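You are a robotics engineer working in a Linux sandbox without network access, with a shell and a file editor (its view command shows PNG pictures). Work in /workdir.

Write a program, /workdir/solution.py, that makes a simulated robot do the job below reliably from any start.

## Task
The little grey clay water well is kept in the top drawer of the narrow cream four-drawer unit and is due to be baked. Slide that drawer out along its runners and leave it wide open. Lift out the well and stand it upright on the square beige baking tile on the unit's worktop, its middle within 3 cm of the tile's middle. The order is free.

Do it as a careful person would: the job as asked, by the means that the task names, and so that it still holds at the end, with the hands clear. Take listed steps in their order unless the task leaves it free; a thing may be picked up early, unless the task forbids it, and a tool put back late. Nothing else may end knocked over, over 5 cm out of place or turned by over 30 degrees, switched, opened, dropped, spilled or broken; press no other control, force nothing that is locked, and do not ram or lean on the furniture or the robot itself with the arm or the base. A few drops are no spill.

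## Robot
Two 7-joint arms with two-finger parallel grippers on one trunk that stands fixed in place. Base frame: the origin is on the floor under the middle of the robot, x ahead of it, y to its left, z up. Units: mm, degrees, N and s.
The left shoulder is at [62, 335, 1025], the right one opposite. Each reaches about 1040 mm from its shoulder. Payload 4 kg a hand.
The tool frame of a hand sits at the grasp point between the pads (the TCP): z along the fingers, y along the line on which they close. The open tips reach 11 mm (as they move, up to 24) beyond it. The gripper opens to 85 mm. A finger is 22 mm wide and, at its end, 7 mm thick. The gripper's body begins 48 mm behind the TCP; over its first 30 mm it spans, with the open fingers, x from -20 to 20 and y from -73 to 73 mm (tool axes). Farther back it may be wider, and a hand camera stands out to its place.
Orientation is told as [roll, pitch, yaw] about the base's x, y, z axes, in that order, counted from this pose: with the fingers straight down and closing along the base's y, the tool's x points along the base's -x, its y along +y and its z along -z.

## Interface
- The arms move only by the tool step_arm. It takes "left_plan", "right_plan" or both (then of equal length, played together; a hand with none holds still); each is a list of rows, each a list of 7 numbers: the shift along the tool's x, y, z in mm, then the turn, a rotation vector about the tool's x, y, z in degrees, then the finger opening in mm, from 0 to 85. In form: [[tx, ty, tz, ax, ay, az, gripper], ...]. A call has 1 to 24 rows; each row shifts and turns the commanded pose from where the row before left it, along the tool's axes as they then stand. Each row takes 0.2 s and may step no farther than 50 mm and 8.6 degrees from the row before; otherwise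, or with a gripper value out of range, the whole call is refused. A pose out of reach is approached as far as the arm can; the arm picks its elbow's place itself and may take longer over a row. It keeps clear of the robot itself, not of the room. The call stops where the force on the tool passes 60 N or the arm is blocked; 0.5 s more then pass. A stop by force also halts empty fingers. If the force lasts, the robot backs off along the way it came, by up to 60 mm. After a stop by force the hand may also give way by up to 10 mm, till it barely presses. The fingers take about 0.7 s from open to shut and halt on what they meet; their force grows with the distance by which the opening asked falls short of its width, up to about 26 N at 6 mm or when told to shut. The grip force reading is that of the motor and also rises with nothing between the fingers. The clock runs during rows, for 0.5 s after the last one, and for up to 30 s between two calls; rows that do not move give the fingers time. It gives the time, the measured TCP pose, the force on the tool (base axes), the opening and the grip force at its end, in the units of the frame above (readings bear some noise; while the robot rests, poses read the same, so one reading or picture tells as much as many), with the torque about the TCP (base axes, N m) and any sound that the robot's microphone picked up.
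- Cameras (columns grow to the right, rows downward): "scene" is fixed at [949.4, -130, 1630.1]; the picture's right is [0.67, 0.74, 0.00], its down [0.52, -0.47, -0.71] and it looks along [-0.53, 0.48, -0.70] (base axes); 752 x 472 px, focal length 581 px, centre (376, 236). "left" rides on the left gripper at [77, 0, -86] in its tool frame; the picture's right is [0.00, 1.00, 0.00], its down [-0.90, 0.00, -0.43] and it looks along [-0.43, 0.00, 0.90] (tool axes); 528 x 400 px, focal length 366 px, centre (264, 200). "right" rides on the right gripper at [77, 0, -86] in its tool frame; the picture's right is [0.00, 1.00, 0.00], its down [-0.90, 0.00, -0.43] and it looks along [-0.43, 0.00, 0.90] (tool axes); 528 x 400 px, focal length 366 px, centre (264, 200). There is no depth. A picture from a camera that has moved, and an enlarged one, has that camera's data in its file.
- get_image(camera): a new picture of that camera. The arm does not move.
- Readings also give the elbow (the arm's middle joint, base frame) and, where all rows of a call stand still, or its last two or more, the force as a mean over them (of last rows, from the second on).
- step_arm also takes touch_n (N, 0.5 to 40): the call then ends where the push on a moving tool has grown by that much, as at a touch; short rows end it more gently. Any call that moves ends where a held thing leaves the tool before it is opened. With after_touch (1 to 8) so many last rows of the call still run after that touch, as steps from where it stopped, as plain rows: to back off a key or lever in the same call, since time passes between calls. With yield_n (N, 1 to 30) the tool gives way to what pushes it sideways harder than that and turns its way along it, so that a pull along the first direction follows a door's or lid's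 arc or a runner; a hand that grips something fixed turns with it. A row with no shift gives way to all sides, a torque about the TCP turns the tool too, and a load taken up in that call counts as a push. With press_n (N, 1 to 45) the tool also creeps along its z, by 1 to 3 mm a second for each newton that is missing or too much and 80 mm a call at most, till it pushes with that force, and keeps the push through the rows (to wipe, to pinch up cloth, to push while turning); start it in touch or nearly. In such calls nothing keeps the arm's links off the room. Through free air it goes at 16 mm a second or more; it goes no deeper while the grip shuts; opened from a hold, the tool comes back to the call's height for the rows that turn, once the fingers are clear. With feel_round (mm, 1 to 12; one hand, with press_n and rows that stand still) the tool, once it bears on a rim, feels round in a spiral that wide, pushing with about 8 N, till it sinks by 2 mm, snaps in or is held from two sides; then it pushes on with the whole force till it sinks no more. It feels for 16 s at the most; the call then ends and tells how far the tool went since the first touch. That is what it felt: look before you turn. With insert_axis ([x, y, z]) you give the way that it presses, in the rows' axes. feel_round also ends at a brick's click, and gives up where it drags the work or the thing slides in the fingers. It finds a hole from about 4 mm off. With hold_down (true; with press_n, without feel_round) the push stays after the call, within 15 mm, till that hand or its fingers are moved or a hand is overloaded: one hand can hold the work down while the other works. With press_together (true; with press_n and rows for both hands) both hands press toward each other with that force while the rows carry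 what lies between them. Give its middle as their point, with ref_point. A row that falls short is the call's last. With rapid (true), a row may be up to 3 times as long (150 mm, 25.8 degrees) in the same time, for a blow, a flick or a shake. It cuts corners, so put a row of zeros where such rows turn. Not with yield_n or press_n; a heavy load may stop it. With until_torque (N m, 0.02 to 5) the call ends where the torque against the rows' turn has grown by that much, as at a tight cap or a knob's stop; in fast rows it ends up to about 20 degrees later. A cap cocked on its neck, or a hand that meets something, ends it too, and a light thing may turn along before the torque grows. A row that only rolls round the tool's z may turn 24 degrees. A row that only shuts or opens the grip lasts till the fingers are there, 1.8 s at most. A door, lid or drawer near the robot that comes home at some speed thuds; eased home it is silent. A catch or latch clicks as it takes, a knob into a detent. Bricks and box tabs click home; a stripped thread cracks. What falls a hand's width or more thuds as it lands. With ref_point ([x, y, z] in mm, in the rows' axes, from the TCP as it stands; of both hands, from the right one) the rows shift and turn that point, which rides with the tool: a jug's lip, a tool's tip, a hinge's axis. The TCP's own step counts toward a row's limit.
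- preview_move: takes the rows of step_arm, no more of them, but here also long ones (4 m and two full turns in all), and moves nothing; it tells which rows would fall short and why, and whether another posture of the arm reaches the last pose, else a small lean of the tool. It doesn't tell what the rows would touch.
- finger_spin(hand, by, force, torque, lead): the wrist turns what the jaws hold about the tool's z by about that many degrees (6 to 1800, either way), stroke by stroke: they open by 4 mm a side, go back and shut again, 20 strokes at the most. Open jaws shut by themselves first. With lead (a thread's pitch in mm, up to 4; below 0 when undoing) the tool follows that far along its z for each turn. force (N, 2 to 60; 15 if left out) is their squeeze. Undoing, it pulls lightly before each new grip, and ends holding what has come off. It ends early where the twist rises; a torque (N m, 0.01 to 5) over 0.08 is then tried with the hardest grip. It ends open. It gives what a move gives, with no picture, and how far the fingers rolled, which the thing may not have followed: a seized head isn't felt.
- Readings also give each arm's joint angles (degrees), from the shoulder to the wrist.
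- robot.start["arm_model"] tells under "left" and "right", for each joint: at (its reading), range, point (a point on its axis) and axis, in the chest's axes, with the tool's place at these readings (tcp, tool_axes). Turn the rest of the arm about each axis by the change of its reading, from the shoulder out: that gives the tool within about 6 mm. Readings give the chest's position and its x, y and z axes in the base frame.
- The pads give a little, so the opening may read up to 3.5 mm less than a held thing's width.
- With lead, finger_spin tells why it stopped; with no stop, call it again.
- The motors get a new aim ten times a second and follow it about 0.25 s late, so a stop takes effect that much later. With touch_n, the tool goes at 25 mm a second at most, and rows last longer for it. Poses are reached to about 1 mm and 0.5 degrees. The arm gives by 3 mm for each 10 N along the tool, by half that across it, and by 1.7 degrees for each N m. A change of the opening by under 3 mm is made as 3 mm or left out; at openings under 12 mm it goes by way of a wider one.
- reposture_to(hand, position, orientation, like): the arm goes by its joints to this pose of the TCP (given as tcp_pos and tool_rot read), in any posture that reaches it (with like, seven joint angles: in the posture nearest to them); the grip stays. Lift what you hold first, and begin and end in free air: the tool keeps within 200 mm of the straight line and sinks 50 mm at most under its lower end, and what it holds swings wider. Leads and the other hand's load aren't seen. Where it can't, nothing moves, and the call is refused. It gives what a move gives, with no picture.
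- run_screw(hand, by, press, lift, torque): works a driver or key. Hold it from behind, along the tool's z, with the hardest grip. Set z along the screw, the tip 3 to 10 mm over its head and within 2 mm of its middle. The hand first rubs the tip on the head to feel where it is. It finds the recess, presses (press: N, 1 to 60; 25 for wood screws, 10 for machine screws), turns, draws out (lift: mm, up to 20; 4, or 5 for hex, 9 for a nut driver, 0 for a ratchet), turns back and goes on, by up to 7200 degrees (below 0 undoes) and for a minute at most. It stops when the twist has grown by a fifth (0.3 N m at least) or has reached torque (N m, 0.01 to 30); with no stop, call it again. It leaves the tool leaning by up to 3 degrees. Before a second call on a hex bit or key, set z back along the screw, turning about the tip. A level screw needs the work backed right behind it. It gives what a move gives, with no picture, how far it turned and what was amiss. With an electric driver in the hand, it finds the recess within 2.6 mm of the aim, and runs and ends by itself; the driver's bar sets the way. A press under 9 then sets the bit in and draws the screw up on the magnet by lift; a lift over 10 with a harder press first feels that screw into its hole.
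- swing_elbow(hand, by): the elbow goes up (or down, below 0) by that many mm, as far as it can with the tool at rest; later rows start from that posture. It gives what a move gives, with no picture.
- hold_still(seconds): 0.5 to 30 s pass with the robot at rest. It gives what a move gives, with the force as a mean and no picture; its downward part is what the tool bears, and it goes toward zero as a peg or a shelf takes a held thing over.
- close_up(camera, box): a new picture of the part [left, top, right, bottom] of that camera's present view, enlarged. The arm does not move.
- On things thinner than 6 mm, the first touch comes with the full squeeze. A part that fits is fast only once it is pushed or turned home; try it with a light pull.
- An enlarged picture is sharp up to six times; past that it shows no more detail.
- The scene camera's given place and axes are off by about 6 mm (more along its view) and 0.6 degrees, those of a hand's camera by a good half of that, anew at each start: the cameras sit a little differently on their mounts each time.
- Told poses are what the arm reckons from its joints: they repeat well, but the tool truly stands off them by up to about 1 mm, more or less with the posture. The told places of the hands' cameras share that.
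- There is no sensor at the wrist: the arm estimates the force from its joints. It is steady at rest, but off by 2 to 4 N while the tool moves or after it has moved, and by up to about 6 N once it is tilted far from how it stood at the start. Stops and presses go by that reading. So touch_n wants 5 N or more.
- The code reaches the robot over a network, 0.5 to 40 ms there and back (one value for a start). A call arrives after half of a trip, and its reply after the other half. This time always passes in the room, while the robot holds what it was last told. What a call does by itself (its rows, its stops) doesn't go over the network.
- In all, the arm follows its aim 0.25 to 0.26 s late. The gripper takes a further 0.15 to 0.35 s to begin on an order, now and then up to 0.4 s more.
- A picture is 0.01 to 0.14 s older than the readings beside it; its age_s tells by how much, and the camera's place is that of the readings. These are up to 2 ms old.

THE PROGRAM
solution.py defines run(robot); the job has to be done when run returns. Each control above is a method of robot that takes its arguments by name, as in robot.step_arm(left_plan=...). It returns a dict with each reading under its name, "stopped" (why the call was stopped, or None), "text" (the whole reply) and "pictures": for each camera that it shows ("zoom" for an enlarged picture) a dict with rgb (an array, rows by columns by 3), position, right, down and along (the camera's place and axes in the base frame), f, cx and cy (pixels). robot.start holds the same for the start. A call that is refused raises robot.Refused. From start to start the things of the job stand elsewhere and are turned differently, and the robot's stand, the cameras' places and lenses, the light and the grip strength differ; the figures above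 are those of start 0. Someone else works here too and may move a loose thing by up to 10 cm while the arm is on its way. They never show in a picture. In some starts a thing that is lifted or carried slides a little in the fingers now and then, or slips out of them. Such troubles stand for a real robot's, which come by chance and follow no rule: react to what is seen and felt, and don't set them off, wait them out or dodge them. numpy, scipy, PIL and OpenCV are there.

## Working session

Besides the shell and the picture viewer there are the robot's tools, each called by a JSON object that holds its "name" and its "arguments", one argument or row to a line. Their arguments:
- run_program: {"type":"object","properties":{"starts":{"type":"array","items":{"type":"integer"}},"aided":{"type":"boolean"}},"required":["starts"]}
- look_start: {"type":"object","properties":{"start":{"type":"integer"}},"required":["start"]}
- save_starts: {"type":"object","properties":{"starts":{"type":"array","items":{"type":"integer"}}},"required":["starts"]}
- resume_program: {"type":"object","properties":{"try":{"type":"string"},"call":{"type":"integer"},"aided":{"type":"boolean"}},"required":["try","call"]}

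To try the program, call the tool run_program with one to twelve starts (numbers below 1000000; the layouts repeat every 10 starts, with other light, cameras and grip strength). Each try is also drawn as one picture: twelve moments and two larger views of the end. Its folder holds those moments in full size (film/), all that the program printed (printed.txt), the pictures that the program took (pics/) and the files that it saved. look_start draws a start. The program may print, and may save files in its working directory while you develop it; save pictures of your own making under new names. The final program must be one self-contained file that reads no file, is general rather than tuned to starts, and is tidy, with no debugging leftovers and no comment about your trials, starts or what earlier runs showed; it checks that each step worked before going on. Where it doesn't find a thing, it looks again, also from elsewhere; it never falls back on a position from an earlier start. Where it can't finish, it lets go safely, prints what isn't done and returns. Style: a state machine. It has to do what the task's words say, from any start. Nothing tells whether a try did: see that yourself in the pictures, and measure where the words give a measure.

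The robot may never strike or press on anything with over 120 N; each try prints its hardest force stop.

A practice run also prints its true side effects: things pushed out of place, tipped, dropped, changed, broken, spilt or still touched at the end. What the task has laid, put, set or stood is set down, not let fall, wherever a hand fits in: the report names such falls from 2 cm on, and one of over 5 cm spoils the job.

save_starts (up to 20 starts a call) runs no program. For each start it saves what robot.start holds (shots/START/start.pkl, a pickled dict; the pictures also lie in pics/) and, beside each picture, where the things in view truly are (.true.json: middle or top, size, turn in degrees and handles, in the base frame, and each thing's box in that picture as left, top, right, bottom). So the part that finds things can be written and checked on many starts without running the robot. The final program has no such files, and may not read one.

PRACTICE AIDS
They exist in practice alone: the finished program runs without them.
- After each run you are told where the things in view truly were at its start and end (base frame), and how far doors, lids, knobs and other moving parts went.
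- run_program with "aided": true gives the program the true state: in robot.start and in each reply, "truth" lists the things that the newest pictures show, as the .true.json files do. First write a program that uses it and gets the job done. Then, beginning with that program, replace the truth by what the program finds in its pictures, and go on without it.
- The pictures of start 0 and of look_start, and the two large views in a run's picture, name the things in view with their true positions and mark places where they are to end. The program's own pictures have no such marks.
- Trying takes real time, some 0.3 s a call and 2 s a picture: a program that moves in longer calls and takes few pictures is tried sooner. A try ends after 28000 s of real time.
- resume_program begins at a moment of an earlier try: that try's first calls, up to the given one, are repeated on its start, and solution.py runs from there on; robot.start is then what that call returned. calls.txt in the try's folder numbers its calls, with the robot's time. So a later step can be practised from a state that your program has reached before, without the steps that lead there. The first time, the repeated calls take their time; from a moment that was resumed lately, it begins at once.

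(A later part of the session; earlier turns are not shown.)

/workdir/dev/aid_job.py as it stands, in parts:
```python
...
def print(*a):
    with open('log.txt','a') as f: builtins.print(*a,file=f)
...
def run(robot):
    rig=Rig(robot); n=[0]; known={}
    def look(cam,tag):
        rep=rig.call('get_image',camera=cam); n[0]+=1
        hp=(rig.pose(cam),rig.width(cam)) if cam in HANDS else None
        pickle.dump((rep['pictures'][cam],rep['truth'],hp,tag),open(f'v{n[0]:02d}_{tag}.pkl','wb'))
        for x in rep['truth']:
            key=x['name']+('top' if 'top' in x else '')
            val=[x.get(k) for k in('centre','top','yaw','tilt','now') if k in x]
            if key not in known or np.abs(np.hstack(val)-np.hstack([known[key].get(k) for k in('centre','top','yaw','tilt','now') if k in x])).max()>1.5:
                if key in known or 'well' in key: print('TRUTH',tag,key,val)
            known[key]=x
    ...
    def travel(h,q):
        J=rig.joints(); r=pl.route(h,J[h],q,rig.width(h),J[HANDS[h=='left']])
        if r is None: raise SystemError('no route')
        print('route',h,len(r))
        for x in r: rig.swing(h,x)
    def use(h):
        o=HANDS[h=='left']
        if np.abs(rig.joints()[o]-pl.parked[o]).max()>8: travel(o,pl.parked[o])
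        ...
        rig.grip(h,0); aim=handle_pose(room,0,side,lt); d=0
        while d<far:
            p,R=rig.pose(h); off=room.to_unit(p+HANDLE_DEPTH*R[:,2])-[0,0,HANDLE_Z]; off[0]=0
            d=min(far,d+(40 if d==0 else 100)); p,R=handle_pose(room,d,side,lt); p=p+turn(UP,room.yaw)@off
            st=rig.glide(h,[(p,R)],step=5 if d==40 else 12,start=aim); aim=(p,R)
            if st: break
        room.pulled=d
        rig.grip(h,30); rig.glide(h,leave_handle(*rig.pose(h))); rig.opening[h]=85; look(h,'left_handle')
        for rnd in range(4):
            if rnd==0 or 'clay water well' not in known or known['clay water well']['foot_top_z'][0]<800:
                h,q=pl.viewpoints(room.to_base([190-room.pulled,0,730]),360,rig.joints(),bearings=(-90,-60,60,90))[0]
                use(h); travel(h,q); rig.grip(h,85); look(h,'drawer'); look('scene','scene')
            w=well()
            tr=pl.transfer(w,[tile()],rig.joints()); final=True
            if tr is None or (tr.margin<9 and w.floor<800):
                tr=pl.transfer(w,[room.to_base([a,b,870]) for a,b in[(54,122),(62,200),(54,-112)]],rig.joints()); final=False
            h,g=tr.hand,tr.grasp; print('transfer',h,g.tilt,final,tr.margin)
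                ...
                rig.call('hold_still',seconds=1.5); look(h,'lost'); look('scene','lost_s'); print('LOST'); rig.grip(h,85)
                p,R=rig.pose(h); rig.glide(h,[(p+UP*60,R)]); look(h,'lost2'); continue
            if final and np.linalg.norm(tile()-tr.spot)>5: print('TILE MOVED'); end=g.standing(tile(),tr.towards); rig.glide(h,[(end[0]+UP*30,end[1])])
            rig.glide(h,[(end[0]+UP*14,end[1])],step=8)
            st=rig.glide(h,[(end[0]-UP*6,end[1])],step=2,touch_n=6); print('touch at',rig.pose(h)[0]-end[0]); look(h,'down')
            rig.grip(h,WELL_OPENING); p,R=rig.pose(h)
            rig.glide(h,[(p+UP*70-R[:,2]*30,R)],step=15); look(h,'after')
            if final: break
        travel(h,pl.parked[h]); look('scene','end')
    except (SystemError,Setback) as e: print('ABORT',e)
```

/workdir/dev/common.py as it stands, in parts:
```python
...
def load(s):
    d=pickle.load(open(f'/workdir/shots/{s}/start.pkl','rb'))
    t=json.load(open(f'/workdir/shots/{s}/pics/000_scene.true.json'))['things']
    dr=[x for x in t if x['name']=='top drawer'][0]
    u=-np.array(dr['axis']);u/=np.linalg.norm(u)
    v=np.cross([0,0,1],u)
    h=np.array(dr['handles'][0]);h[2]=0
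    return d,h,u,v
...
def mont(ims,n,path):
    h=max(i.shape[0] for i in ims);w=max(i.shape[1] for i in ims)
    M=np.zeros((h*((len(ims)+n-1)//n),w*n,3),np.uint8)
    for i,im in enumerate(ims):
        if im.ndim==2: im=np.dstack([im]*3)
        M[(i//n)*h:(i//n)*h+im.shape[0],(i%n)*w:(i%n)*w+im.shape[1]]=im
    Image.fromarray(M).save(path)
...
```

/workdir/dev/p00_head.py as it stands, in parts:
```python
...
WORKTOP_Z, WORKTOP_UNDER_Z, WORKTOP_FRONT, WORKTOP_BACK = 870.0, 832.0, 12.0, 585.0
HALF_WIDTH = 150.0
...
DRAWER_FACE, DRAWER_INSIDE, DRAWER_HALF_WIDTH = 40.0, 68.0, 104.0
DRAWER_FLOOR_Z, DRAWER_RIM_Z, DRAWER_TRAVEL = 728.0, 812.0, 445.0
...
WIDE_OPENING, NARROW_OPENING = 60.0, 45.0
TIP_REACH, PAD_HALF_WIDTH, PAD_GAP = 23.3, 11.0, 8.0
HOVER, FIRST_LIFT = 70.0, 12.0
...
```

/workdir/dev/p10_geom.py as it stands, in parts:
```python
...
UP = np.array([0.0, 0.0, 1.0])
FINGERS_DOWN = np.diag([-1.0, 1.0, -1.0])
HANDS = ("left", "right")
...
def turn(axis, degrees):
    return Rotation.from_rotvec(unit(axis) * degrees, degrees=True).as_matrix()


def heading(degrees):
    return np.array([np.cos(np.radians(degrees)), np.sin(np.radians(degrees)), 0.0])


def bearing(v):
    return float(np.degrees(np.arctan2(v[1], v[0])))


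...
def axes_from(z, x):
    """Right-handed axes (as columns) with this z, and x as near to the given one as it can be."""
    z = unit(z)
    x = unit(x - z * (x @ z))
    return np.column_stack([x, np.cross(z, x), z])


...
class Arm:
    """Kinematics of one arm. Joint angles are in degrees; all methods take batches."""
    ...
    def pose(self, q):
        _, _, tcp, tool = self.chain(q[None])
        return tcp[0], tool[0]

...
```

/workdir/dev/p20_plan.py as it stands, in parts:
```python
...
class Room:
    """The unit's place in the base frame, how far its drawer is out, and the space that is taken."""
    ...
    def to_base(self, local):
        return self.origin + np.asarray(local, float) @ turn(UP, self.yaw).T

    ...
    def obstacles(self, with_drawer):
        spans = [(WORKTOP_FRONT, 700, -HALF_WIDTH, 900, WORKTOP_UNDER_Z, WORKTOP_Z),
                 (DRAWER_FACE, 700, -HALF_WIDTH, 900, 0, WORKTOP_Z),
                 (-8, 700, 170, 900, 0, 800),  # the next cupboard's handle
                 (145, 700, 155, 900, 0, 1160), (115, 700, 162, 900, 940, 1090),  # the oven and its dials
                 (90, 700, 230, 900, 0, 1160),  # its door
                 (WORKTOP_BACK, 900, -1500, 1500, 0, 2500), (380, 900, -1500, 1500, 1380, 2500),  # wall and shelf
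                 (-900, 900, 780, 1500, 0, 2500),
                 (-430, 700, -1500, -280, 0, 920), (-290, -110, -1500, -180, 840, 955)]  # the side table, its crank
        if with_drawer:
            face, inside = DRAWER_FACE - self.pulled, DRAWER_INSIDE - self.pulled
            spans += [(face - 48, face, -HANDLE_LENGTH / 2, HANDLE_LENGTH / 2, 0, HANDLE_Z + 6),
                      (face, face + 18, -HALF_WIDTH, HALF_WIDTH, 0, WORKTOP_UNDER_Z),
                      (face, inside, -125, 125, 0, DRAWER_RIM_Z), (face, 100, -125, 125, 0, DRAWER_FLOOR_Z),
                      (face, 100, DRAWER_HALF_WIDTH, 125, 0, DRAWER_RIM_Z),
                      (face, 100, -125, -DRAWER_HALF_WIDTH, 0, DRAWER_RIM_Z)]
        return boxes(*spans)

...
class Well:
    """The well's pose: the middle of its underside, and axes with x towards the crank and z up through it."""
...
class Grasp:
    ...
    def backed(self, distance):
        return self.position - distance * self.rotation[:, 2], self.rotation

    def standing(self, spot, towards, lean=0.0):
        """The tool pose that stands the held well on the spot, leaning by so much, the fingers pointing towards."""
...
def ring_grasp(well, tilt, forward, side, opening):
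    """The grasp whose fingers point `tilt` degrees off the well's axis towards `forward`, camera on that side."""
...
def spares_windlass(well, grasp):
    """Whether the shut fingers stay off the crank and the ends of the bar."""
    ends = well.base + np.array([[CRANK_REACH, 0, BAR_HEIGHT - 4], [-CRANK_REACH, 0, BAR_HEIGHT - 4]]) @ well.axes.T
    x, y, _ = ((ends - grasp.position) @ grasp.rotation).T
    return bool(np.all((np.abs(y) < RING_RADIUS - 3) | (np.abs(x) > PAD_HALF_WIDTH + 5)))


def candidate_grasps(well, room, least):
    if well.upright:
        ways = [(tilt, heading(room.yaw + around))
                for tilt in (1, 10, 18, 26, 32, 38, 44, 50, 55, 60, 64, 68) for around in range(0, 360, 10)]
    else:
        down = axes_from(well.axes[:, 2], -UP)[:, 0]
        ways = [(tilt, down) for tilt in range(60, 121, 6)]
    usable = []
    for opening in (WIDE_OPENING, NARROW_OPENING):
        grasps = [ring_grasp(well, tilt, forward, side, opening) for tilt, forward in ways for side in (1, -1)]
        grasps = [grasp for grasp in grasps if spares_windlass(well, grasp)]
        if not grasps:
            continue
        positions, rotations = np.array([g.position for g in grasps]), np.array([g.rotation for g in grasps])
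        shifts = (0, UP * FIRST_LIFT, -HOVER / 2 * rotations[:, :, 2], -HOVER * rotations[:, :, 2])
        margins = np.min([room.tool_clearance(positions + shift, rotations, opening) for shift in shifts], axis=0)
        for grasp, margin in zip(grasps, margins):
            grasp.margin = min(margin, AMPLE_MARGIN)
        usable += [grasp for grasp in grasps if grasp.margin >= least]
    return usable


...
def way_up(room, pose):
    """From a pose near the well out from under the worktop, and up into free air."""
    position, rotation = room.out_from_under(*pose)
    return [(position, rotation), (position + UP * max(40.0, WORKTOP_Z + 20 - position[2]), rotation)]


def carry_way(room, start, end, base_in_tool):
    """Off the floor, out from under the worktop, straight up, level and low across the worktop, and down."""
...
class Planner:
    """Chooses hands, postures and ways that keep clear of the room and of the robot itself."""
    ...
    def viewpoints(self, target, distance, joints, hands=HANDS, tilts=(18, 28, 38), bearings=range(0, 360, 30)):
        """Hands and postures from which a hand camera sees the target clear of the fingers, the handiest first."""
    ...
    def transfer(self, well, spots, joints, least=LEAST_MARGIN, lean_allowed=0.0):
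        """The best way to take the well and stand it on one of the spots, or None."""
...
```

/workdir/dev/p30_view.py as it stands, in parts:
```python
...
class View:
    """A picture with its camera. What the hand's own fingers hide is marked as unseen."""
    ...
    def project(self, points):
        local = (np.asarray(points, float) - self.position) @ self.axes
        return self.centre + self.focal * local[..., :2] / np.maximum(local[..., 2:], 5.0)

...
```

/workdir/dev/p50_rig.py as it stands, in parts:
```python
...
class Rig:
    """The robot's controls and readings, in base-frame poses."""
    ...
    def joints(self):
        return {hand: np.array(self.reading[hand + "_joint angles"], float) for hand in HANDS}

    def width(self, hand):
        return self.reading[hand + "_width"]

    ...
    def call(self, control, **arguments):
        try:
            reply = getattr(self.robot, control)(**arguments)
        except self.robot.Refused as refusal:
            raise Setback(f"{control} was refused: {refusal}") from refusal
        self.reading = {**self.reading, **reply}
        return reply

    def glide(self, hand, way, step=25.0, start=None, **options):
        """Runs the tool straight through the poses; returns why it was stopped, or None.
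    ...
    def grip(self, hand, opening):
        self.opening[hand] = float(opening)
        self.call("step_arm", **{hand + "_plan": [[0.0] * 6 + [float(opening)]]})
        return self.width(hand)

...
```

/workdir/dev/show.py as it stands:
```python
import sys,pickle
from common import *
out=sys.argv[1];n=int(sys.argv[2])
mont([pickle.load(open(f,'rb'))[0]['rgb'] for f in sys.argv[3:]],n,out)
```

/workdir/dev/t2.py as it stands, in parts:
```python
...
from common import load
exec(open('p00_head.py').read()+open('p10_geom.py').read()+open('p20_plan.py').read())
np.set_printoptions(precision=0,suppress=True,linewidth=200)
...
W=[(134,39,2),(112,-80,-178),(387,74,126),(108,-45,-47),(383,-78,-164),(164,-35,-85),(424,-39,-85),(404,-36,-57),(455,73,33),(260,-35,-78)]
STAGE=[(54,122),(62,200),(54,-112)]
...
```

```bash
cd /workdir/dev && python - <<'EOF'
p=open('p20_plan.py').read()
p=p.replace('''                 (DRAWER_FACE, 700, -HALF_WIDTH, 900, 0, WORKTOP_Z),
''','''                 (DRAWER_FACE, 700, -HALF_WIDTH, 900, 0, DRAWER_FLOOR_Z if with_drawer else WORKTOP_Z),
                 (DRAWER_FACE, 700, -HALF_WIDTH, -125, 0, WORKTOP_Z), (DRAWER_FACE, 700, 125, 900, 0, WORKTOP_Z),
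                 (DRAWER_FACE + 18, 700, -HALF_WIDTH, HALF_WIDTH, DRAWER_RIM_Z, WORKTOP_Z),  # the rail over the drawer
''')
p=p.replace("(face, 100, -125, 125, 0, DRAWER_FLOOR_Z)","(face, 700, -125, 125, 0, DRAWER_FLOOR_Z)").replace("(face, 100,","(face, 700,")
p=p.replace("(np.abs(x) > PAD_HALF_WIDTH + 5)","(np.abs(x) > PAD_HALF_WIDTH + 3)")
old=p[p.index("def candidate_grasps"):p.index("        grasps = [ring_grasp(well")]
new='''def candidate_grasps(well, room, least):
    usable = []
    for opening, step in ((WIDE_OPENING, 10), (NARROW_OPENING, 5)):
        if well.upright:
            ways = [(tilt, heading(room.yaw + around))
                    for tilt in (1, 10, 18, 26, 32, 38, 44, 50, 55, 60, 64, 68) for around in range(0, 360, step)]
        else:
            ways = [(tilt, axes_from(well.axes[:, 2], -UP)[:, 0]) for tilt in range(60, 121, 6)]
'''
p=p.replace(old,new)
open('p20_plan.py','w').write(p)
EOF
cat > t6.py <<'EOF'
from t2 import *
PULL=[414,443,443,443,443,443,430,443,443,443]
def case(k):
    rng=np.random.default_rng(k); s=k%10
    st,h,u,v=load(s)
    arms={k:Arm(st,k) for k in HANDS}; room=Room(h,bearing(u)); pl=Planner(arms,room); room.pulled=PULL[s]
    while True:
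        a=rng.uniform(0,7); d=rng.uniform(30,100)
        U,V=W[s][0]+d*np.cos(a),W[s][1]+d*np.sin(a)
        if 92<U<500 and abs(V)<80: break
    yaw=rng.uniform(0,180)
    well=Well(room.to_base([U-room.pulled,V,728]),turn(UP,room.yaw+yaw),728)
    J=pl.parked; tile=room.to_base([335,35,876]); t=time.time()
    gs=candidate_grasps(well,room,-10); gm=max([g.margin for g in gs],default=-99)
    tr=pl.transfer(well,[tile],J); kind='direct'
    if tr is None:
        tr=pl.transfer(well,[room.to_base([a,b,870]) for a,b in STAGE],J,least=-3); kind='stage'
    return s,round(U),round(V),round(yaw),round(gm,1),kind,None if tr is None else round(tr.margin,1),round(time.time()-t,1)
if __name__=='__main__':
    from multiprocessing import Pool
    R=Pool().map(case,range(120))
    print(sum(r[5]=='direct' for r in R),len(R),max(r[-1] for r in R))
    for r in sorted(R):
        if r[6] is None or r[6]<3: print(*r)
EOF
python t2.py | grep -A3 -E '^[128] '; time python t6.py
```

```text
1 limit 445.0 pull ('left', -1, 34, array([ 47.,  47.,   0., 105.,  68.,  58., -56.]), np.float64(445.0)) 1.9
   direct None 0.8
   stage right tilt 55 op 45.0 pick az -110 side True skew 68 gm 2.8 to [ 54. 122. 870.] az 3 lean 0.0 m 2.8 q [  67.   60.    0.   63.   38.   99. -141.] 1.5
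   final left tilt 38 op 60.0 pick az -50 side True skew 15 gm 14.0 to [335.  35. 876.] az 13 lean 0.0 m 9.7 q [ 50.  10.  71. 126. -62.  27.  74.] 3.8
2 limit 445.0 pull ('left', 1, 26, array([ 40.,  47., -21., 110., 107.,  55., 125.]), np.float64(445.0)) 2.0
   direct left tilt 55 op 45.0 pick az 40 side True skew 86 gm 2.6 to [335.  35. 876.] az -6 lean 0.0 m 2.6 q [  78.   57.   36.   82.   30.   57. -113.] 1.9
   stage left tilt 1 op 45.0 pick az -75 side True skew 21 gm 0.1 to [ 54. 122. 870.] az -31 lean 0.0 m 0.1 q [26. 46.  0. 66. -1. 67. 49.] 5.5
   final left tilt 60 op 60.0 pick az -10 side True skew 0 gm 14.0 to [335.  35. 876.] az -6 lean 0.0 m 14.0 q [  6.  32. -29. 120. -42. -40.  38.] 1.9
--
8 limit 445.0 pull ('left', 1, 34, array([ 49.,  53., -19.,  93.,  95.,  56., 138.]), np.float64(445.0)) 2.2
   direct right tilt 50 op 45.0 pick az 40 side True skew 7 gm 3.4 to [335.  35. 876.] az 15 lean 0.0 m 3.4 q [  32.   37.   25.  118. -124.   39.  138.] 2.1
   stage left tilt 50 op 45.0 pick az 40 side False skew 7 gm 3.4 to [ 54. 122. 870.] az -26 lean 0.0 m 3.4 q [56. 66.  0. 44. 50. 82. 71.] 5.1
   final right tilt 55 op 60.0 pick az -30 side True skew 3 gm 14.0 to [335.  35. 876.] az 15 lean 0.0 m 14.0 q [  53.   53.   -0.   60.   59.   71. -106.] 2.8
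108 120 13.2
0 100 49 18 9.1 stage -1.7 9.2
0 113 63 10 11.2 stage 0.2 5.6
3 103 -78 4 -0.6 stage -0.6 5.2
4 449 -79 122 1.4 stage 1.1 7.1
4 474 -75 44 2.7 stage 2.3 6.0
8 399 77 19 1.6 stage 1.3 10.6
8 492 59 55 1.8 stage 1.8 4.9
real	4m36.329s
user	8m33.690s
sys	0m5.100s
```

```bash
cd /workdir/dev && python - <<'EOF'
a=open('aid_job.py').read()
i=a.index("        for rnd in range(4):"); j=a.index("        travel(h,pl.parked[h]); look('scene','end')")
a=a[:i]+'''        STAGE=[room.to_base([a,b,870]) for a,b in[(54,122),(62,200),(54,-112)]]
        def zoom(cam,tag):
            c=last[0]; v=View(c); x,y=v.project(well().base+UP*20); r=v.focal*60/np.linalg.norm(well().base-v.position)
            box=[max(0,int(x-r)),max(0,int(y-r)),min(c['rgb'].shape[1],int(x+r)),min(c['rgb'].shape[0],int(y+r))]
            if box[2]-box[0]<20 or box[3]-box[1]<20: return
            rep=rig.call('close_up',camera=cam,box=box); n[0]+=1
            hp=(rig.pose(cam),rig.width(cam)) if cam in HANDS else None
            pickle.dump((rep['pictures']['zoom'],rep['truth'],hp,tag),open(f'v{n[0]:02d}_{tag}.pkl','wb'))
        for rnd in range(5):
            if rnd==0 or 'clay water well' not in known or known['clay water well']['foot_top_z'][0]<800:
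                vs=pl.viewpoints(room.to_base([-150,0,730]),400,rig.joints(),bearings=(-90,90),tilts=(18,28))+pl.viewpoints(room.to_base([-150,0,730]),400,rig.joints(),bearings=(-60,60),tilts=(18,28))
                h,q=vs[0]
                use(h); travel(h,q); rig.grip(h,85); look('scene','scene'); look(h,'drawer'); zoom(h,'zdrawer')
            w=well()
            tr=pl.transfer(w,[tile()],rig.joints()); final=True
            if tr is None or (tr.margin<9 and w.floor<800):
                t2=pl.transfer(w,STAGE,rig.joints(),least=-3)
                if tr is None: tr=pl.transfer(w,[tile()],rig.joints(),least=0)
                if tr is None or (t2 and t2.margin>tr.margin+3): tr=t2; final=False
            if tr is None: raise SystemError('no plan')
            h,g=tr.hand,tr.grasp; print('transfer',h,g.tilt,g.opening,final,tr.margin)
            use(h); rig.grip(h,g.opening); travel(h,tr.posture); look(h,'high')
            if np.linalg.norm(well().base-w.base)>4: print('MOVED0'); continue
            up=way_up(room,g.backed(HOVER))
            rig.glide(h,[up[0],g.backed(HOVER)],step=15); look(h,'hover')
            if np.linalg.norm(well().base-w.base)>4: print('MOVED'); rig.glide(h,up); continue
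            st=rig.glide(h,[g.backed(32)],step=10); look(h,'near')
            if np.linalg.norm(well().base-w.base)>4: print('MOVED2'); rig.glide(h,[g.backed(HOVER)]+up); continue
            st=rig.glide(h,[g.backed(0)],step=4,touch_n=8)
            rig.grip(h,0); look(h,'held')
            end=g.standing(tr.spot,tr.towards,tr.lean)
            way=carry_way(room,rig.pose(h),end,g.base_in_tool)
            st=rig.glide(h,way[:3],step=15); look(h,'lifted')
            if not st:
                st=rig.glide(h,way[3:-1],step=20); look(h,'over'); look('scene','over_s')
            if st or rig.width(h)<2:
                rig.call('hold_still',seconds=1.5); look(h,'lost'); look('scene','lost_s'); print('LOST'); rig.grip(h,85)
                rig.glide(h,way_up(room,rig.pose(h))); look(h,'lost2'); continue
            if final and np.linalg.norm(tile()-tr.spot)>5: print('TILE MOVED'); end=g.standing(tile(),tr.towards); rig.glide(h,[(end[0]+UP*30,end[1])])
            rig.glide(h,[(end[0]+UP*14,end[1])],step=8)
            st=rig.glide(h,[(end[0]-UP*6,end[1])],step=2,touch_n=6); print('touch at',rig.pose(h)[0]-end[0])
            rig.grip(h,WIDE_OPENING); p,R=rig.pose(h); back=(p-R[:,2]*HOVER,R)
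            rig.glide(h,[back],step=15); look(h,'after'); rig.glide(h,way_up(room,back))
            if final: break
'''+a[j:]
a=a.replace("rig=Rig(robot); n=[0]; known={}","rig=Rig(robot); n=[0]; known={}; last=[None]")
a=a.replace("rep=rig.call('get_image',camera=cam); n[0]+=1\n","rep=rig.call('get_image',camera=cam); n[0]+=1; last[0]=rep['pictures'][cam]\n",1)
open('aid_job.py','w').write(a)
EOF
cat p00_head.py p10_geom.py p20_plan.py p30_view.py p50_rig.py aid_job.py > ../solution.py; python -c "import ast;ast.parse(open('../solution.py').read())"
```

```text
(no output)
```

{"name": "run_program", "arguments": {
  "starts": [11,12,16,18],
  "aided": true
}}

```text
start 11: the program ran to its end; ended at 132 s after 78 calls; force stops 0; side effects: none; picture: runs/007_start11/film.png
truly, at the start (base frame, mm): top drawer middle [785.0, 410.0, 748.0], slid to 0.0 (shut 0.0, open 445.0); baking tile top [831.0, 506.0, 876.0], turned -45.0 degrees; clay oven temperature dial middle [583.0, 467.0, 1062.0], turned to 0.0 degrees (shut 0.0, open 270.0); clay oven timer dial middle [583.0, 467.0, 964.0], turned to 0.0 degrees (shut 0.0, open 270.0); clay oven door middle [437.0, 633.0, 1013.0], turned to -0.0 degrees (shut 0.0, open 88.0); trivet middle [718.0, 343.0, 879.0], turned -45.0 degrees; sheeter crank middle [729.0, -132.0, 881.0], turned to 0.0 degrees (shut 0.0, open 360.0)
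truly, at the end (base frame, mm): top drawer middle [473.0, 98.0, 748.0], slid to 441.8 (shut 0.0, open 445.0); clay water well middle [832.0, 508.0, 901.0], turned 40.0 degrees; baking tile top [831.0, 506.0, 876.0], turned -45.0 degrees; clay oven temperature dial middle [583.0, 467.0, 1062.0], turned to 0.0 degrees (shut 0.0, open 270.0); clay oven door middle [437.0, 633.0, 1013.0], turned to -0.0 degrees (shut 0.0, open 88.0); clay oven timer dial middle [583.0, 467.0, 964.0], turned to 0.0 degrees (shut 0.0, open 270.0)
truly, parts that move: top drawer slides from 0 (shut) to 445 (open) mm: 0 at the start, 0 to 441.8 on the way, 441.8 at the end; clay oven temperature dial turns from 0 (shut) to 270 (open) degrees: 0 at the start, 0 to 0 on the way, 0 at the end; clay oven timer dial turns from 0 (shut) to 270 (open) degrees: 0 at the start, 0 to 0 on the way, 0 at the end; clay oven door turns from 0 (shut) to 88 (open) degrees: -0 at the start, -0 to -0 on the way, -0 at the end; sheeter crank turns from 0 (shut) to 360 (open) degrees: 0 at the start, 0 to 0 on the way, 0 at the end; second drawer slides from 0 (shut) to 445 (open) mm: 0 at the start, 0 to 0 on the way, 0 at the end; third drawer slides from 0 (shut) to 445 (open) mm: 0 at the start, 0 to 0 on the way, 0 at the end; dial turns from 0 (shut) to 355 (open) degrees: 0 at the start, 0 to 0 on the way, 0 at the end

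start 12: the program ran to its end; ended at 103 s after 55 calls; force stops 0; side effects: none; picture: runs/007_start12/film.png
truly, at the start (base frame, mm): top drawer middle [895.0, -15.0, 748.0], slid to 0.0 (shut 0.0, open 445.0); baking tile top [995.0, 20.0, 876.0], turned -90.0 degrees; sheeter crank middle [472.0, -359.0, 881.0], turned to 0.0 degrees (shut 0.0, open 360.0); rear roller middle [507.0, -400.0, 865.0], turned to 0.0 degrees (shut 0.0, open 360.0); clay oven temperature dial middle [793.0, 168.0, 1062.0], turned to 0.0 degrees (shut 0.0, open 270.0); clay oven timer dial middle [793.0, 168.0, 964.0], turned to 0.0 degrees (shut 0.0, open 270.0); trivet middle [800.0, -15.0, 879.0], turned -90.0 degrees
truly, at the end (base frame, mm): top drawer middle [452.0, -15.0, 748.0], slid to 442.9 (shut 0.0, open 445.0); clay water well middle [995.0, 22.0, 901.0], turned 79.0 degrees; baking tile top [995.0, 20.0, 876.0], turned -90.0 degrees; sheeter crank middle [472.0, -359.0, 881.0], turned to 0.0 degrees (shut 0.0, open 360.0); rear roller middle [507.0, -400.0, 865.0], turned to 0.0 degrees (shut 0.0, open 360.0); thickness dial middle [490.0, -476.0, 857.0], turned to 0.0 degrees (shut 0.0, open 90.0); clay oven door middle [807.0, 389.0, 1013.0], turned to -0.0 degrees (shut 0.0, open 88.0)
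truly, parts that move: top drawer slides from 0 (shut) to 445 (open) mm: 0 at the start, 0 to 442.9 on the way, 442.9 at the end; sheeter crank turns from 0 (shut) to 360 (open) degrees: 0 at the start, 0 to 0 on the way, 0 at the end; rear roller turns from 0 (shut) to 360 (open) degrees: 0 at the start, 0 to 0 on the way, 0 at the end; clay oven temperature dial turns from 0 (shut) to 270 (open) degrees: 0 at the start, 0 to 0 on the way, 0 at the end; clay oven timer dial turns from 0 (shut) to 270 (open) degrees: 0 at the start, 0 to 0 on the way, 0 at the end; clay oven door turns from 0 (shut) to 88 (open) degrees: -0 at the start, -0 to -0 on the way, -0 at the end; second drawer slides from 0 (shut) to 445 (open) mm: 0 at the start, 0 to 0 on the way, 0 at the end; third drawer slides from 0 (shut) to 445 (open) mm: 0 at the start, 0 to 0 on the way, 0 at the end

start 16: the program ran to its end; ended at 145 s after 82 calls; force stops 0; side effects: none; picture: runs/007_start16/film.png
truly, at the start (base frame, mm): top drawer middle [845.0, 135.0, 748.0], slid to 0.0 (shut 0.0, open 445.0); baking tile top [945.0, 170.0, 876.0], turned -90.0 degrees; sheeter crank middle [422.0, -209.0, 881.0], turned to 0.0 degrees (shut 0.0, open 360.0); rear roller middle [457.0, -250.0, 865.0], turned to 0.0 degrees (shut 0.0, open 360.0); clay oven temperature dial middle [743.0, 318.0, 1062.0], turned to 0.0 degrees (shut 0.0, open 270.0); clay oven timer dial middle [743.0, 318.0, 964.0], turned to 0.0 degrees (shut 0.0, open 270.0); trivet middle [750.0, 135.0, 879.0], turned -90.0 degrees; clay oven door middle [757.0, 539.0, 1013.0], turned to -0.0 degrees (shut 0.0, open 88.0); kitchen scale tare button middle [614.0, -355.0, 779.0], slid to -0.0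 (shut 0.0, open 2.0); kitchen scale middle [700.0, -300.0, 769.0], turned -90.0 degrees
truly, at the end (base frame, mm): top drawer middle [414.0, 135.0, 748.0], slid to 431.1 (shut 0.0, open 445.0); clay water well middle [948.0, 170.0, 901.0], turned -7.0 degrees; baking tile top [945.0, 170.0, 876.0], turned -90.0 degrees; thickness dial middle [440.0, -326.0, 857.0], turned to 0.0 degrees (shut 0.0, open 90.0); rear roller middle [457.0, -250.0, 865.0], turned to 0.0 degrees (shut 0.0, open 360.0); clay oven temperature dial middle [743.0, 318.0, 1062.0], turned to 0.0 degrees (shut 0.0, open 270.0); sheeter crank middle [422.0, -209.0, 881.0], turned to 0.0 degrees (shut 0.0, open 360.0); clay oven door middle [757.0, 539.0, 1013.0], turned to -0.0 degrees (shut 0.0, open 88.0); sanding block middle [465.0, -440.0, 771.0], turned -78.0 degrees; clay oven timer dial middle [743.0, 318.0, 964.0], turned to 0.0 degrees (shut 0.0, open 270.0)
truly, parts that move: top drawer slides from 0 (shut) to 445 (open) mm: 0 at the start, 0 to 431.1 on the way, 431.1 at the end; sheeter crank turns from 0 (shut) to 360 (open) degrees: 0 at the start, 0 to 0 on the way, 0 at the end; rear roller turns from 0 (shut) to 360 (open) degrees: 0 at the start, 0 to 0 on the way, 0 at the end; clay oven temperature dial turns from 0 (shut) to 270 (open) degrees: 0 at the start, 0 to 0 on the way, 0 at the end; clay oven timer dial turns from 0 (shut) to 270 (open) degrees: 0 at the start, 0 to 0 on the way, 0 at the end; clay oven door turns from 0 (shut) to 88 (open) degrees: -0 at the start, -0 to -0 on the way, -0 at the end; kitchen scale tare button slides from 0 (shut) to 2 (open) mm: -0 at the start, -0 to -0 on the way, -0 at the end; second drawer slides from 0 (shut) to 445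 (open) mm: 0 at the start, 0 to 0 on the way, 0 at the end

start 18: the program ran to its end; ended at 98 s after 53 calls; force stops 0; side effects: none; picture: runs/007_start18/film.png
truly, at the start (base frame, mm): top drawer middle [895.0, -115.0, 748.0], slid to 0.0 (shut 0.0, open 445.0); baking tile top [995.0, -80.0, 876.0], turned -90.0 degrees; sheeter crank middle [472.0, -459.0, 881.0], turned to 0.0 degrees (shut 0.0, open 360.0); rear roller middle [507.0, -500.0, 865.0], turned to 0.0 degrees (shut 0.0, open 360.0); clay oven door middle [807.0, 289.0, 1013.0], turned to -0.0 degrees (shut 0.0, open 88.0); trivet middle [800.0, -115.0, 879.0], turned -90.0 degrees
truly, at the end (base frame, mm): top drawer middle [454.0, -115.0, 748.0], slid to 441.1 (shut 0.0, open 445.0); clay water well middle [997.0, -80.0, 901.0], turned 8.0 degrees; baking tile top [995.0, -80.0, 876.0], turned -90.0 degrees; sheeter crank middle [472.0, -459.0, 881.0], turned to 0.0 degrees (shut 0.0, open 360.0); rear roller middle [507.0, -500.0, 865.0], turned to 0.0 degrees (shut 0.0, open 360.0); thickness dial middle [490.0, -576.0, 857.0], turned to 0.0 degrees (shut 0.0, open 90.0)
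truly, parts that move: top drawer slides from 0 (shut) to 445 (open) mm: 0 at the start, 0 to 441.1 on the way, 441.1 at the end; sheeter crank turns from 0 (shut) to 360 (open) degrees: 0 at the start, 0 to 0 on the way, 0 at the end; rear roller turns from 0 (shut) to 360 (open) degrees: 0 at the start, 0 to 0 on the way, 0 at the end; clay oven door turns from 0 (shut) to 88 (open) degrees: -0 at the start, -0 to -0 on the way, -0 at the end; kitchen scale tare button slides from 0 (shut) to 2 (open) mm: -0 at the start, -0 to -0 on the way, -0 at the end; second drawer slides from 0 (shut) to 445 (open) mm: 0 at the start, 0 to 0 on the way, 0 at the end; third drawer slides from 0 (shut) to 445 (open) mm: 0 at the start, 0 to 0 on the way, 0 at the end; clay oven temperature dial turns from 0 (shut) to 270 (open) degrees: 0 at the start, 0 to 0 on the way, 0 at the end
```

```bash
cd /workdir/dev; for s in 11 12 16 18; do echo == $s; grep -E 'TRUTH.*(well|tile|ruler|pencil)|transfer|MOVED|LOST|touch|REFUSED|ABORT|stopped' ../runs/007_start$s/log.txt | cut -c1-150; done; python show.py /tmp/a.png 4 ../runs/007_start{11,12,16,18}/v0*_drawer.pkl ../runs/007_start{11,12,16,18}/v0*_zdrawer.pkl ../runs/007_start{11,12,16,18}/v10_near.pkl; ls ../runs/007_start16
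```

```text
== 11
TRUTH left_handle clay water well [[442.0, -46.0, 753.0], -133.0, 0]
transfer right 55 45.0 False 3.4798326130123094
TRUTH lifted clay water well [[441.0, -45.0, 937.0], -134.0, 0]
TRUTH over clay water well [[573.0, 368.0, 937.0], -23.0, 2]
   step r 84.9 [561.5, 358.0, 898.8] F [-1.5, -0.1, 1.4] w 31.6 q [  51   56  -11   71  106   13 -104]  ["stopped in row 11 (right hand): the force on
touch at [ 0.  -0.   0.1]
TRUTH after clay water well [[572.0, 368.0, 895.0], -23.0, 0]
transfer left 32 60.0 True 8.24794645906439
TRUTH lifted clay water well [[572.0, 369.0, 936.0], -23.0, 0]
TRUTH over clay water well [[833.0, 507.0, 934.0], 40.0, 1]
   step l 122.3 [828.8, 503.6, 908.1] F [1.6, 2.1, 1.2] w 33.2 q [ 14  72  76  39 -50  69 -37]  ["stopped in row 10 (left hand): the force on the tool
touch at [-0.5  0.3  1.3]
TRUTH after clay water well [[832.0, 508.0, 901.0], 40.0, 0]
== 12
TRUTH scene clay water well [[604.0, 59.0, 753.0], 126.0, 0]
transfer left 55 45.0 True 3.2325786693327387
TRUTH lifted clay water well [[604.0, 59.0, 937.0], 126.0, 0]
TRUTH over clay water well [[996.0, 23.0, 937.0], 79.0, 0]
touch at [-0.2 -0.4  0.5]
TRUTH after clay water well [[995.0, 22.0, 901.0], 79.0, 0]
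== 16
TRUTH left_handle clay water well [[603.0, 96.0, 753.0], -85.0, 0]
transfer right 64 60.0 False 11.510393463987747
TRUTH lifted clay water well [[573.0, 96.0, 938.0], -86.0, 0]
TRUTH over clay water well [[664.0, 256.0, 938.0], -66.0, 1]
touch at [ 0.3 -0.1 -0.8]
TRUTH after clay water well [[664.0, 255.0, 895.0], -66.0, 0]
transfer left 44 60.0 True 10.011841730832078
TRUTH lifted clay water well [[665.0, 255.0, 936.0], -66.0, 0]
TRUTH over clay water well [[948.0, 171.0, 936.0], -7.0, 0]
touch at [-0.  -0.5  0.6]
TRUTH after clay water well [[948.0, 170.0, 901.0], -7.0, 0]
== 18
TRUTH scene clay water well [[673.0, -42.0, 753.0], 33.0, 0]
transfer right 50 45.0 True 4.207764411193168
TRUTH lifted clay water well [[628.0, -42.0, 936.0], 33.0, 1]
TRUTH over clay water well [[996.0, -79.0, 936.0], 8.0, 0]
touch at [0.7 0.1 0.3]
TRUTH after clay water well [[997.0, -80.0, 901.0], 8.0, 0]
calls.txt
film
film.png
log.txt
pics
printed.txt
solution.py
v01_start.pkl
v02_handle.pkl
v03_handle2.pkl
v04_left_handle.pkl
v05_scene.pkl
v06_drawer.pkl
v07_zdrawer.pkl
v08_high.pkl
v09_hover.pkl
v10_near.pkl
v11_held.pkl
v12_lifted.pkl
v13_over.pkl
v14_over_s.pkl
v15_after.pkl
v16_high.pkl
v17_hover.pkl
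v18_near.pkl
v19_held.pkl
v20_lifted.pkl
v21_over.pkl
v22_over_s.pkl
v23_after.pkl
v24_end.pkl
```

View /tmp/a.png

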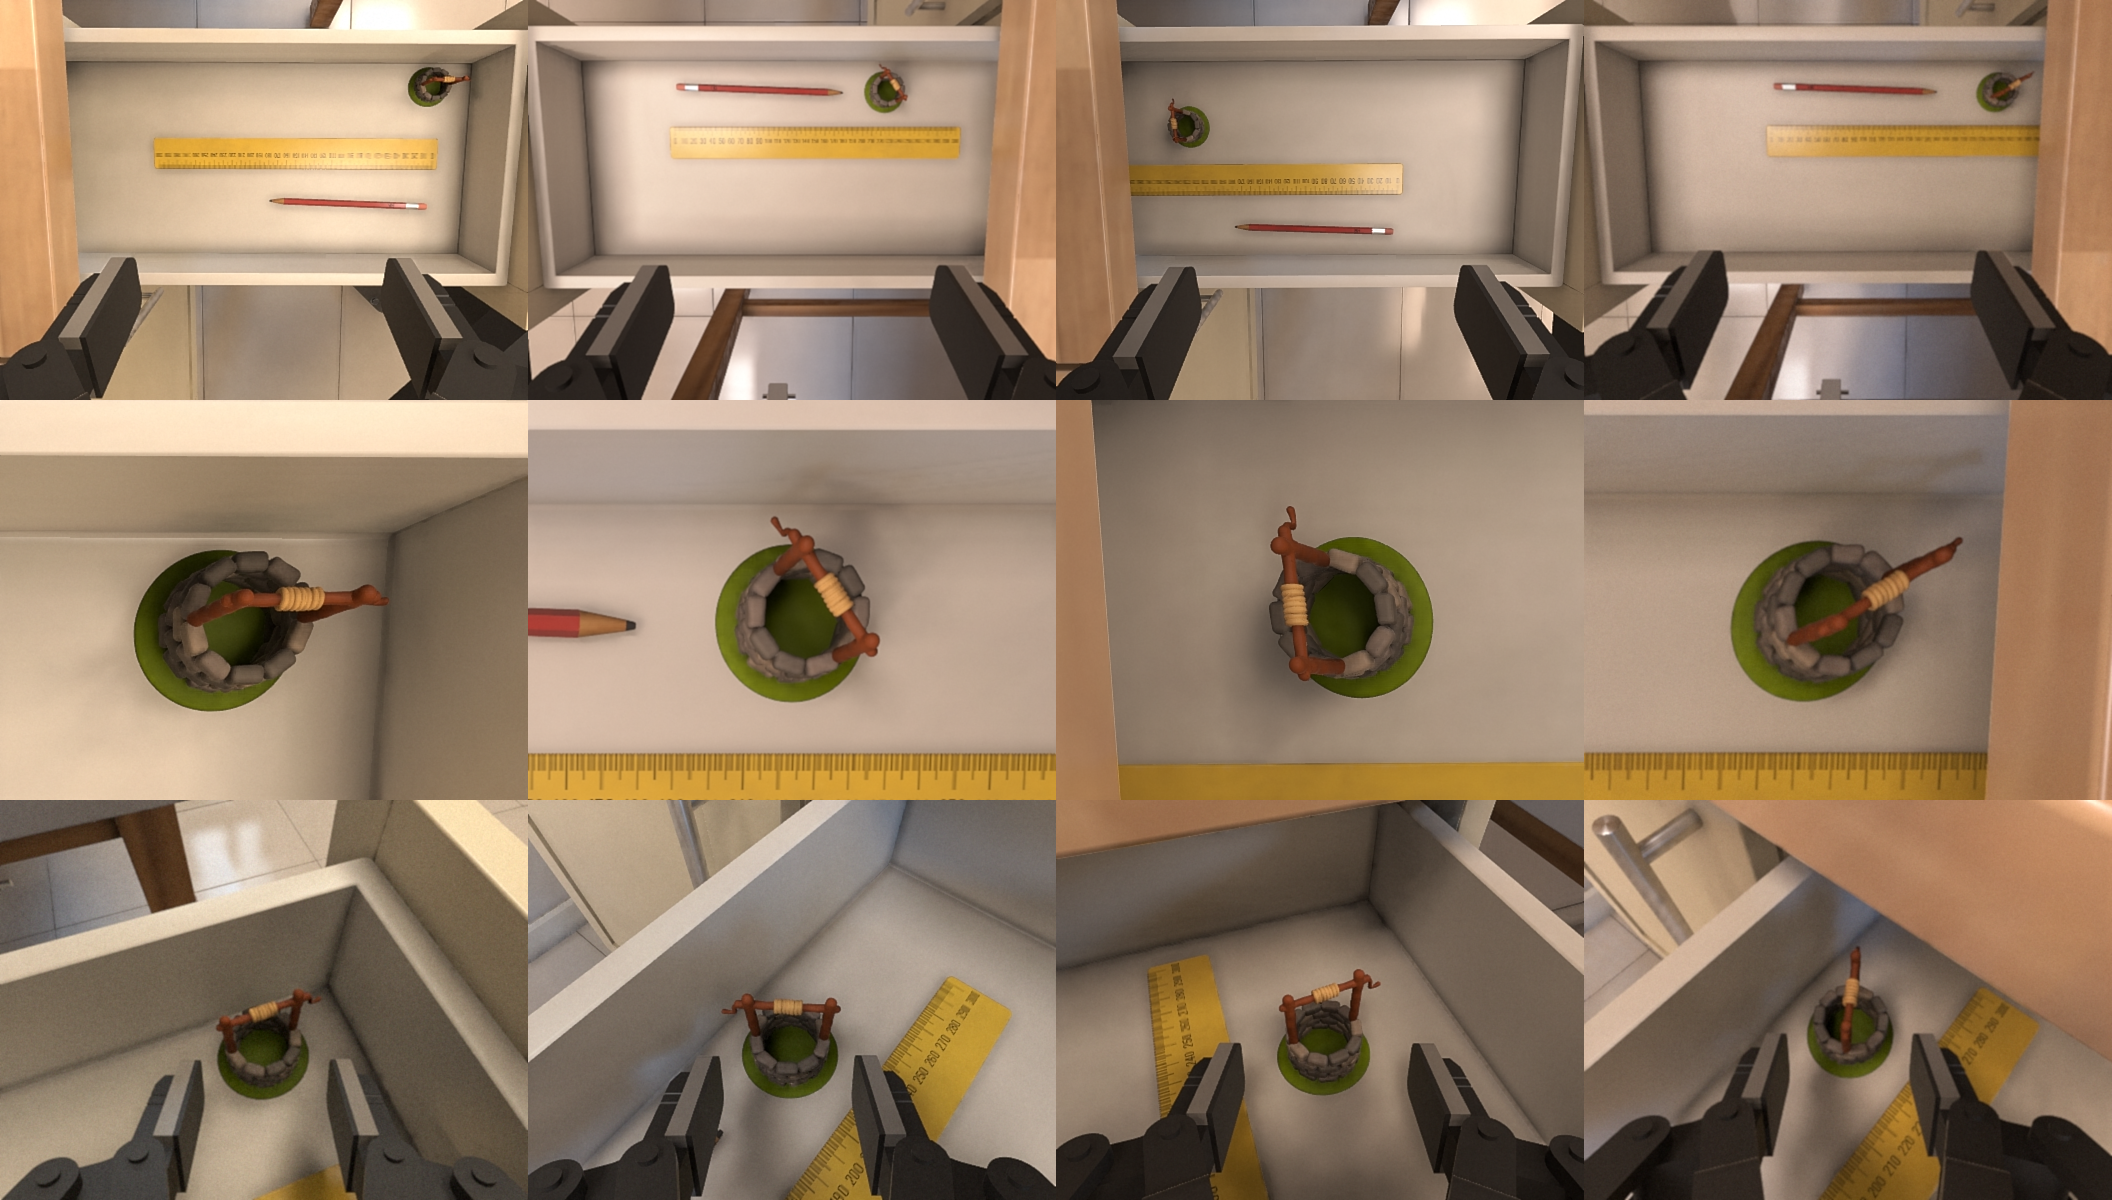

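```bash
cd /workdir/dev && cat > lib.py <<'EOF'
import os,glob,pickle,json,time,sys
os.environ['OMP_NUM_THREADS']='1';os.environ['OPENBLAS_NUM_THREADS']='1'
from common import load,mont
from PIL import Image
for f in ('p00_head.py','p10_geom.py','p20_plan.py','p30_view.py','p40_sight.py'):
    if os.path.exists('/workdir/dev/'+f): exec(open('/workdir/dev/'+f).read())
np.set_printoptions(precision=1,suppress=True,linewidth=200)
def start_pose(st,h):
    return np.array(st[h+'_tcp_pos']),Rotation.from_euler('xyz',st[h+'_tool_rot'],degrees=True).as_matrix()@FINGERS_DOWN
def pk(f): return pickle.load(open(f,'rb'))
def files(tag,runs='00[5-9]'): return sorted(glob.glob(f'/workdir/runs/{runs}_start*/v*_{tag}.pkl'))
def true_room(f):
    t=pk(os.path.dirname(f)+'/v01_start.pkl')[1]; dr=[x for x in t if x['name']=='top drawer'][0]
    room=Room(dr['handles'][0],round(bearing(-np.array(dr['axis']))/15)*15)
    now=[x for x in pk(f)[1] if x['name']=='top drawer']
    room.pulled=now[0]['now'] if now else 443
    return room
EOF
cat > c1.py <<'EOF'
from lib import *
ims=[]
for s in range(6):
    st=load(s)[0]
    for h in HANDS:
        c=st['pictures'][h]; p,R=start_pose(st,h); v=View(c)
        print(s,h,(v.position-p)@R,np.round(R.T@v.axes[:,2]*1000),np.round(R.T@v.axes[:,0]*1000),round(c['f']),c['cx'],c['cy'])
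        im=cv2.resize(v.rgb,None,fx=2,fy=2,interpolation=cv2.INTER_CUBIC)
        for sd in(-1,1):
            for P in[(-11,42.5,11),(11,42.5,11),(11,49.5,11),(11,42.5,-26.5),(-11,42.5,-26.5)]:
                x,y=(v.project(p+R@(np.array(P)*[1,sd,1]))+.5)*2; cv2.circle(im,(int(x),int(y)),2,(255,0,0),-1)
        if h=='left': ims.append(np.hstack([im[480:,0:360],im[480:,700:]]))
mont(ims,2,'/tmp/a.png')
EOF
python c1.py
```

```text
0 left [ 76.7  -0.2 -86.8] [-431.    0.  902.] [  -1. 1000.   -1.] 366 264.0 200.0
0 right [ 76.   -0.3 -86.5] [-430.    0.  903.] [  -1. 1000.   -1.] 366 264.0 200.0
1 left [ 76.7   0.  -87. ] [-430.    2.  903.] [   1. 1000.   -2.] 366 264.0 200.0
1 right [ 76.4   0.8 -86.6] [-430.    1.  903.] [   2. 1000.   -1.] 366 264.0 200.0
2 left [ 76.7   0.  -87.3] [-431.    0.  902.] [  -0. 1000.   -0.] 366 264.0 200.0
2 right [ 76.    0.4 -86.5] [-430.   -1.  903.] [  -0. 1000.    0.] 366 264.0 200.0
3 left [ 76.8   0.1 -87. ] [-430.   -1.  903.] [  -1. 1000.    1.] 366 264.0 200.0
3 right [ 76.7   0.7 -86.4] [-431.   -1.  903.] [  -1. 1000.    1.] 366 264.0 200.0
4 left [ 77.    0.3 -86.8] [-431.   -1.  902.] [  -0. 1000.    0.] 366 264.0 200.0
4 right [ 77.4  -0.1 -86.4] [-429.   -1.  903.] [   0. 1000.    1.] 366 264.0 200.0
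5 left [ 76.8  -0.  -86.8] [-432.    1.  902.] [   0. 1000.   -1.] 366 264.0 200.0
5 right [ 75.9   0.5 -86.5] [-432.    0.  902.] [  -0. 1000.   -0.] 366 264.0 200.0
```

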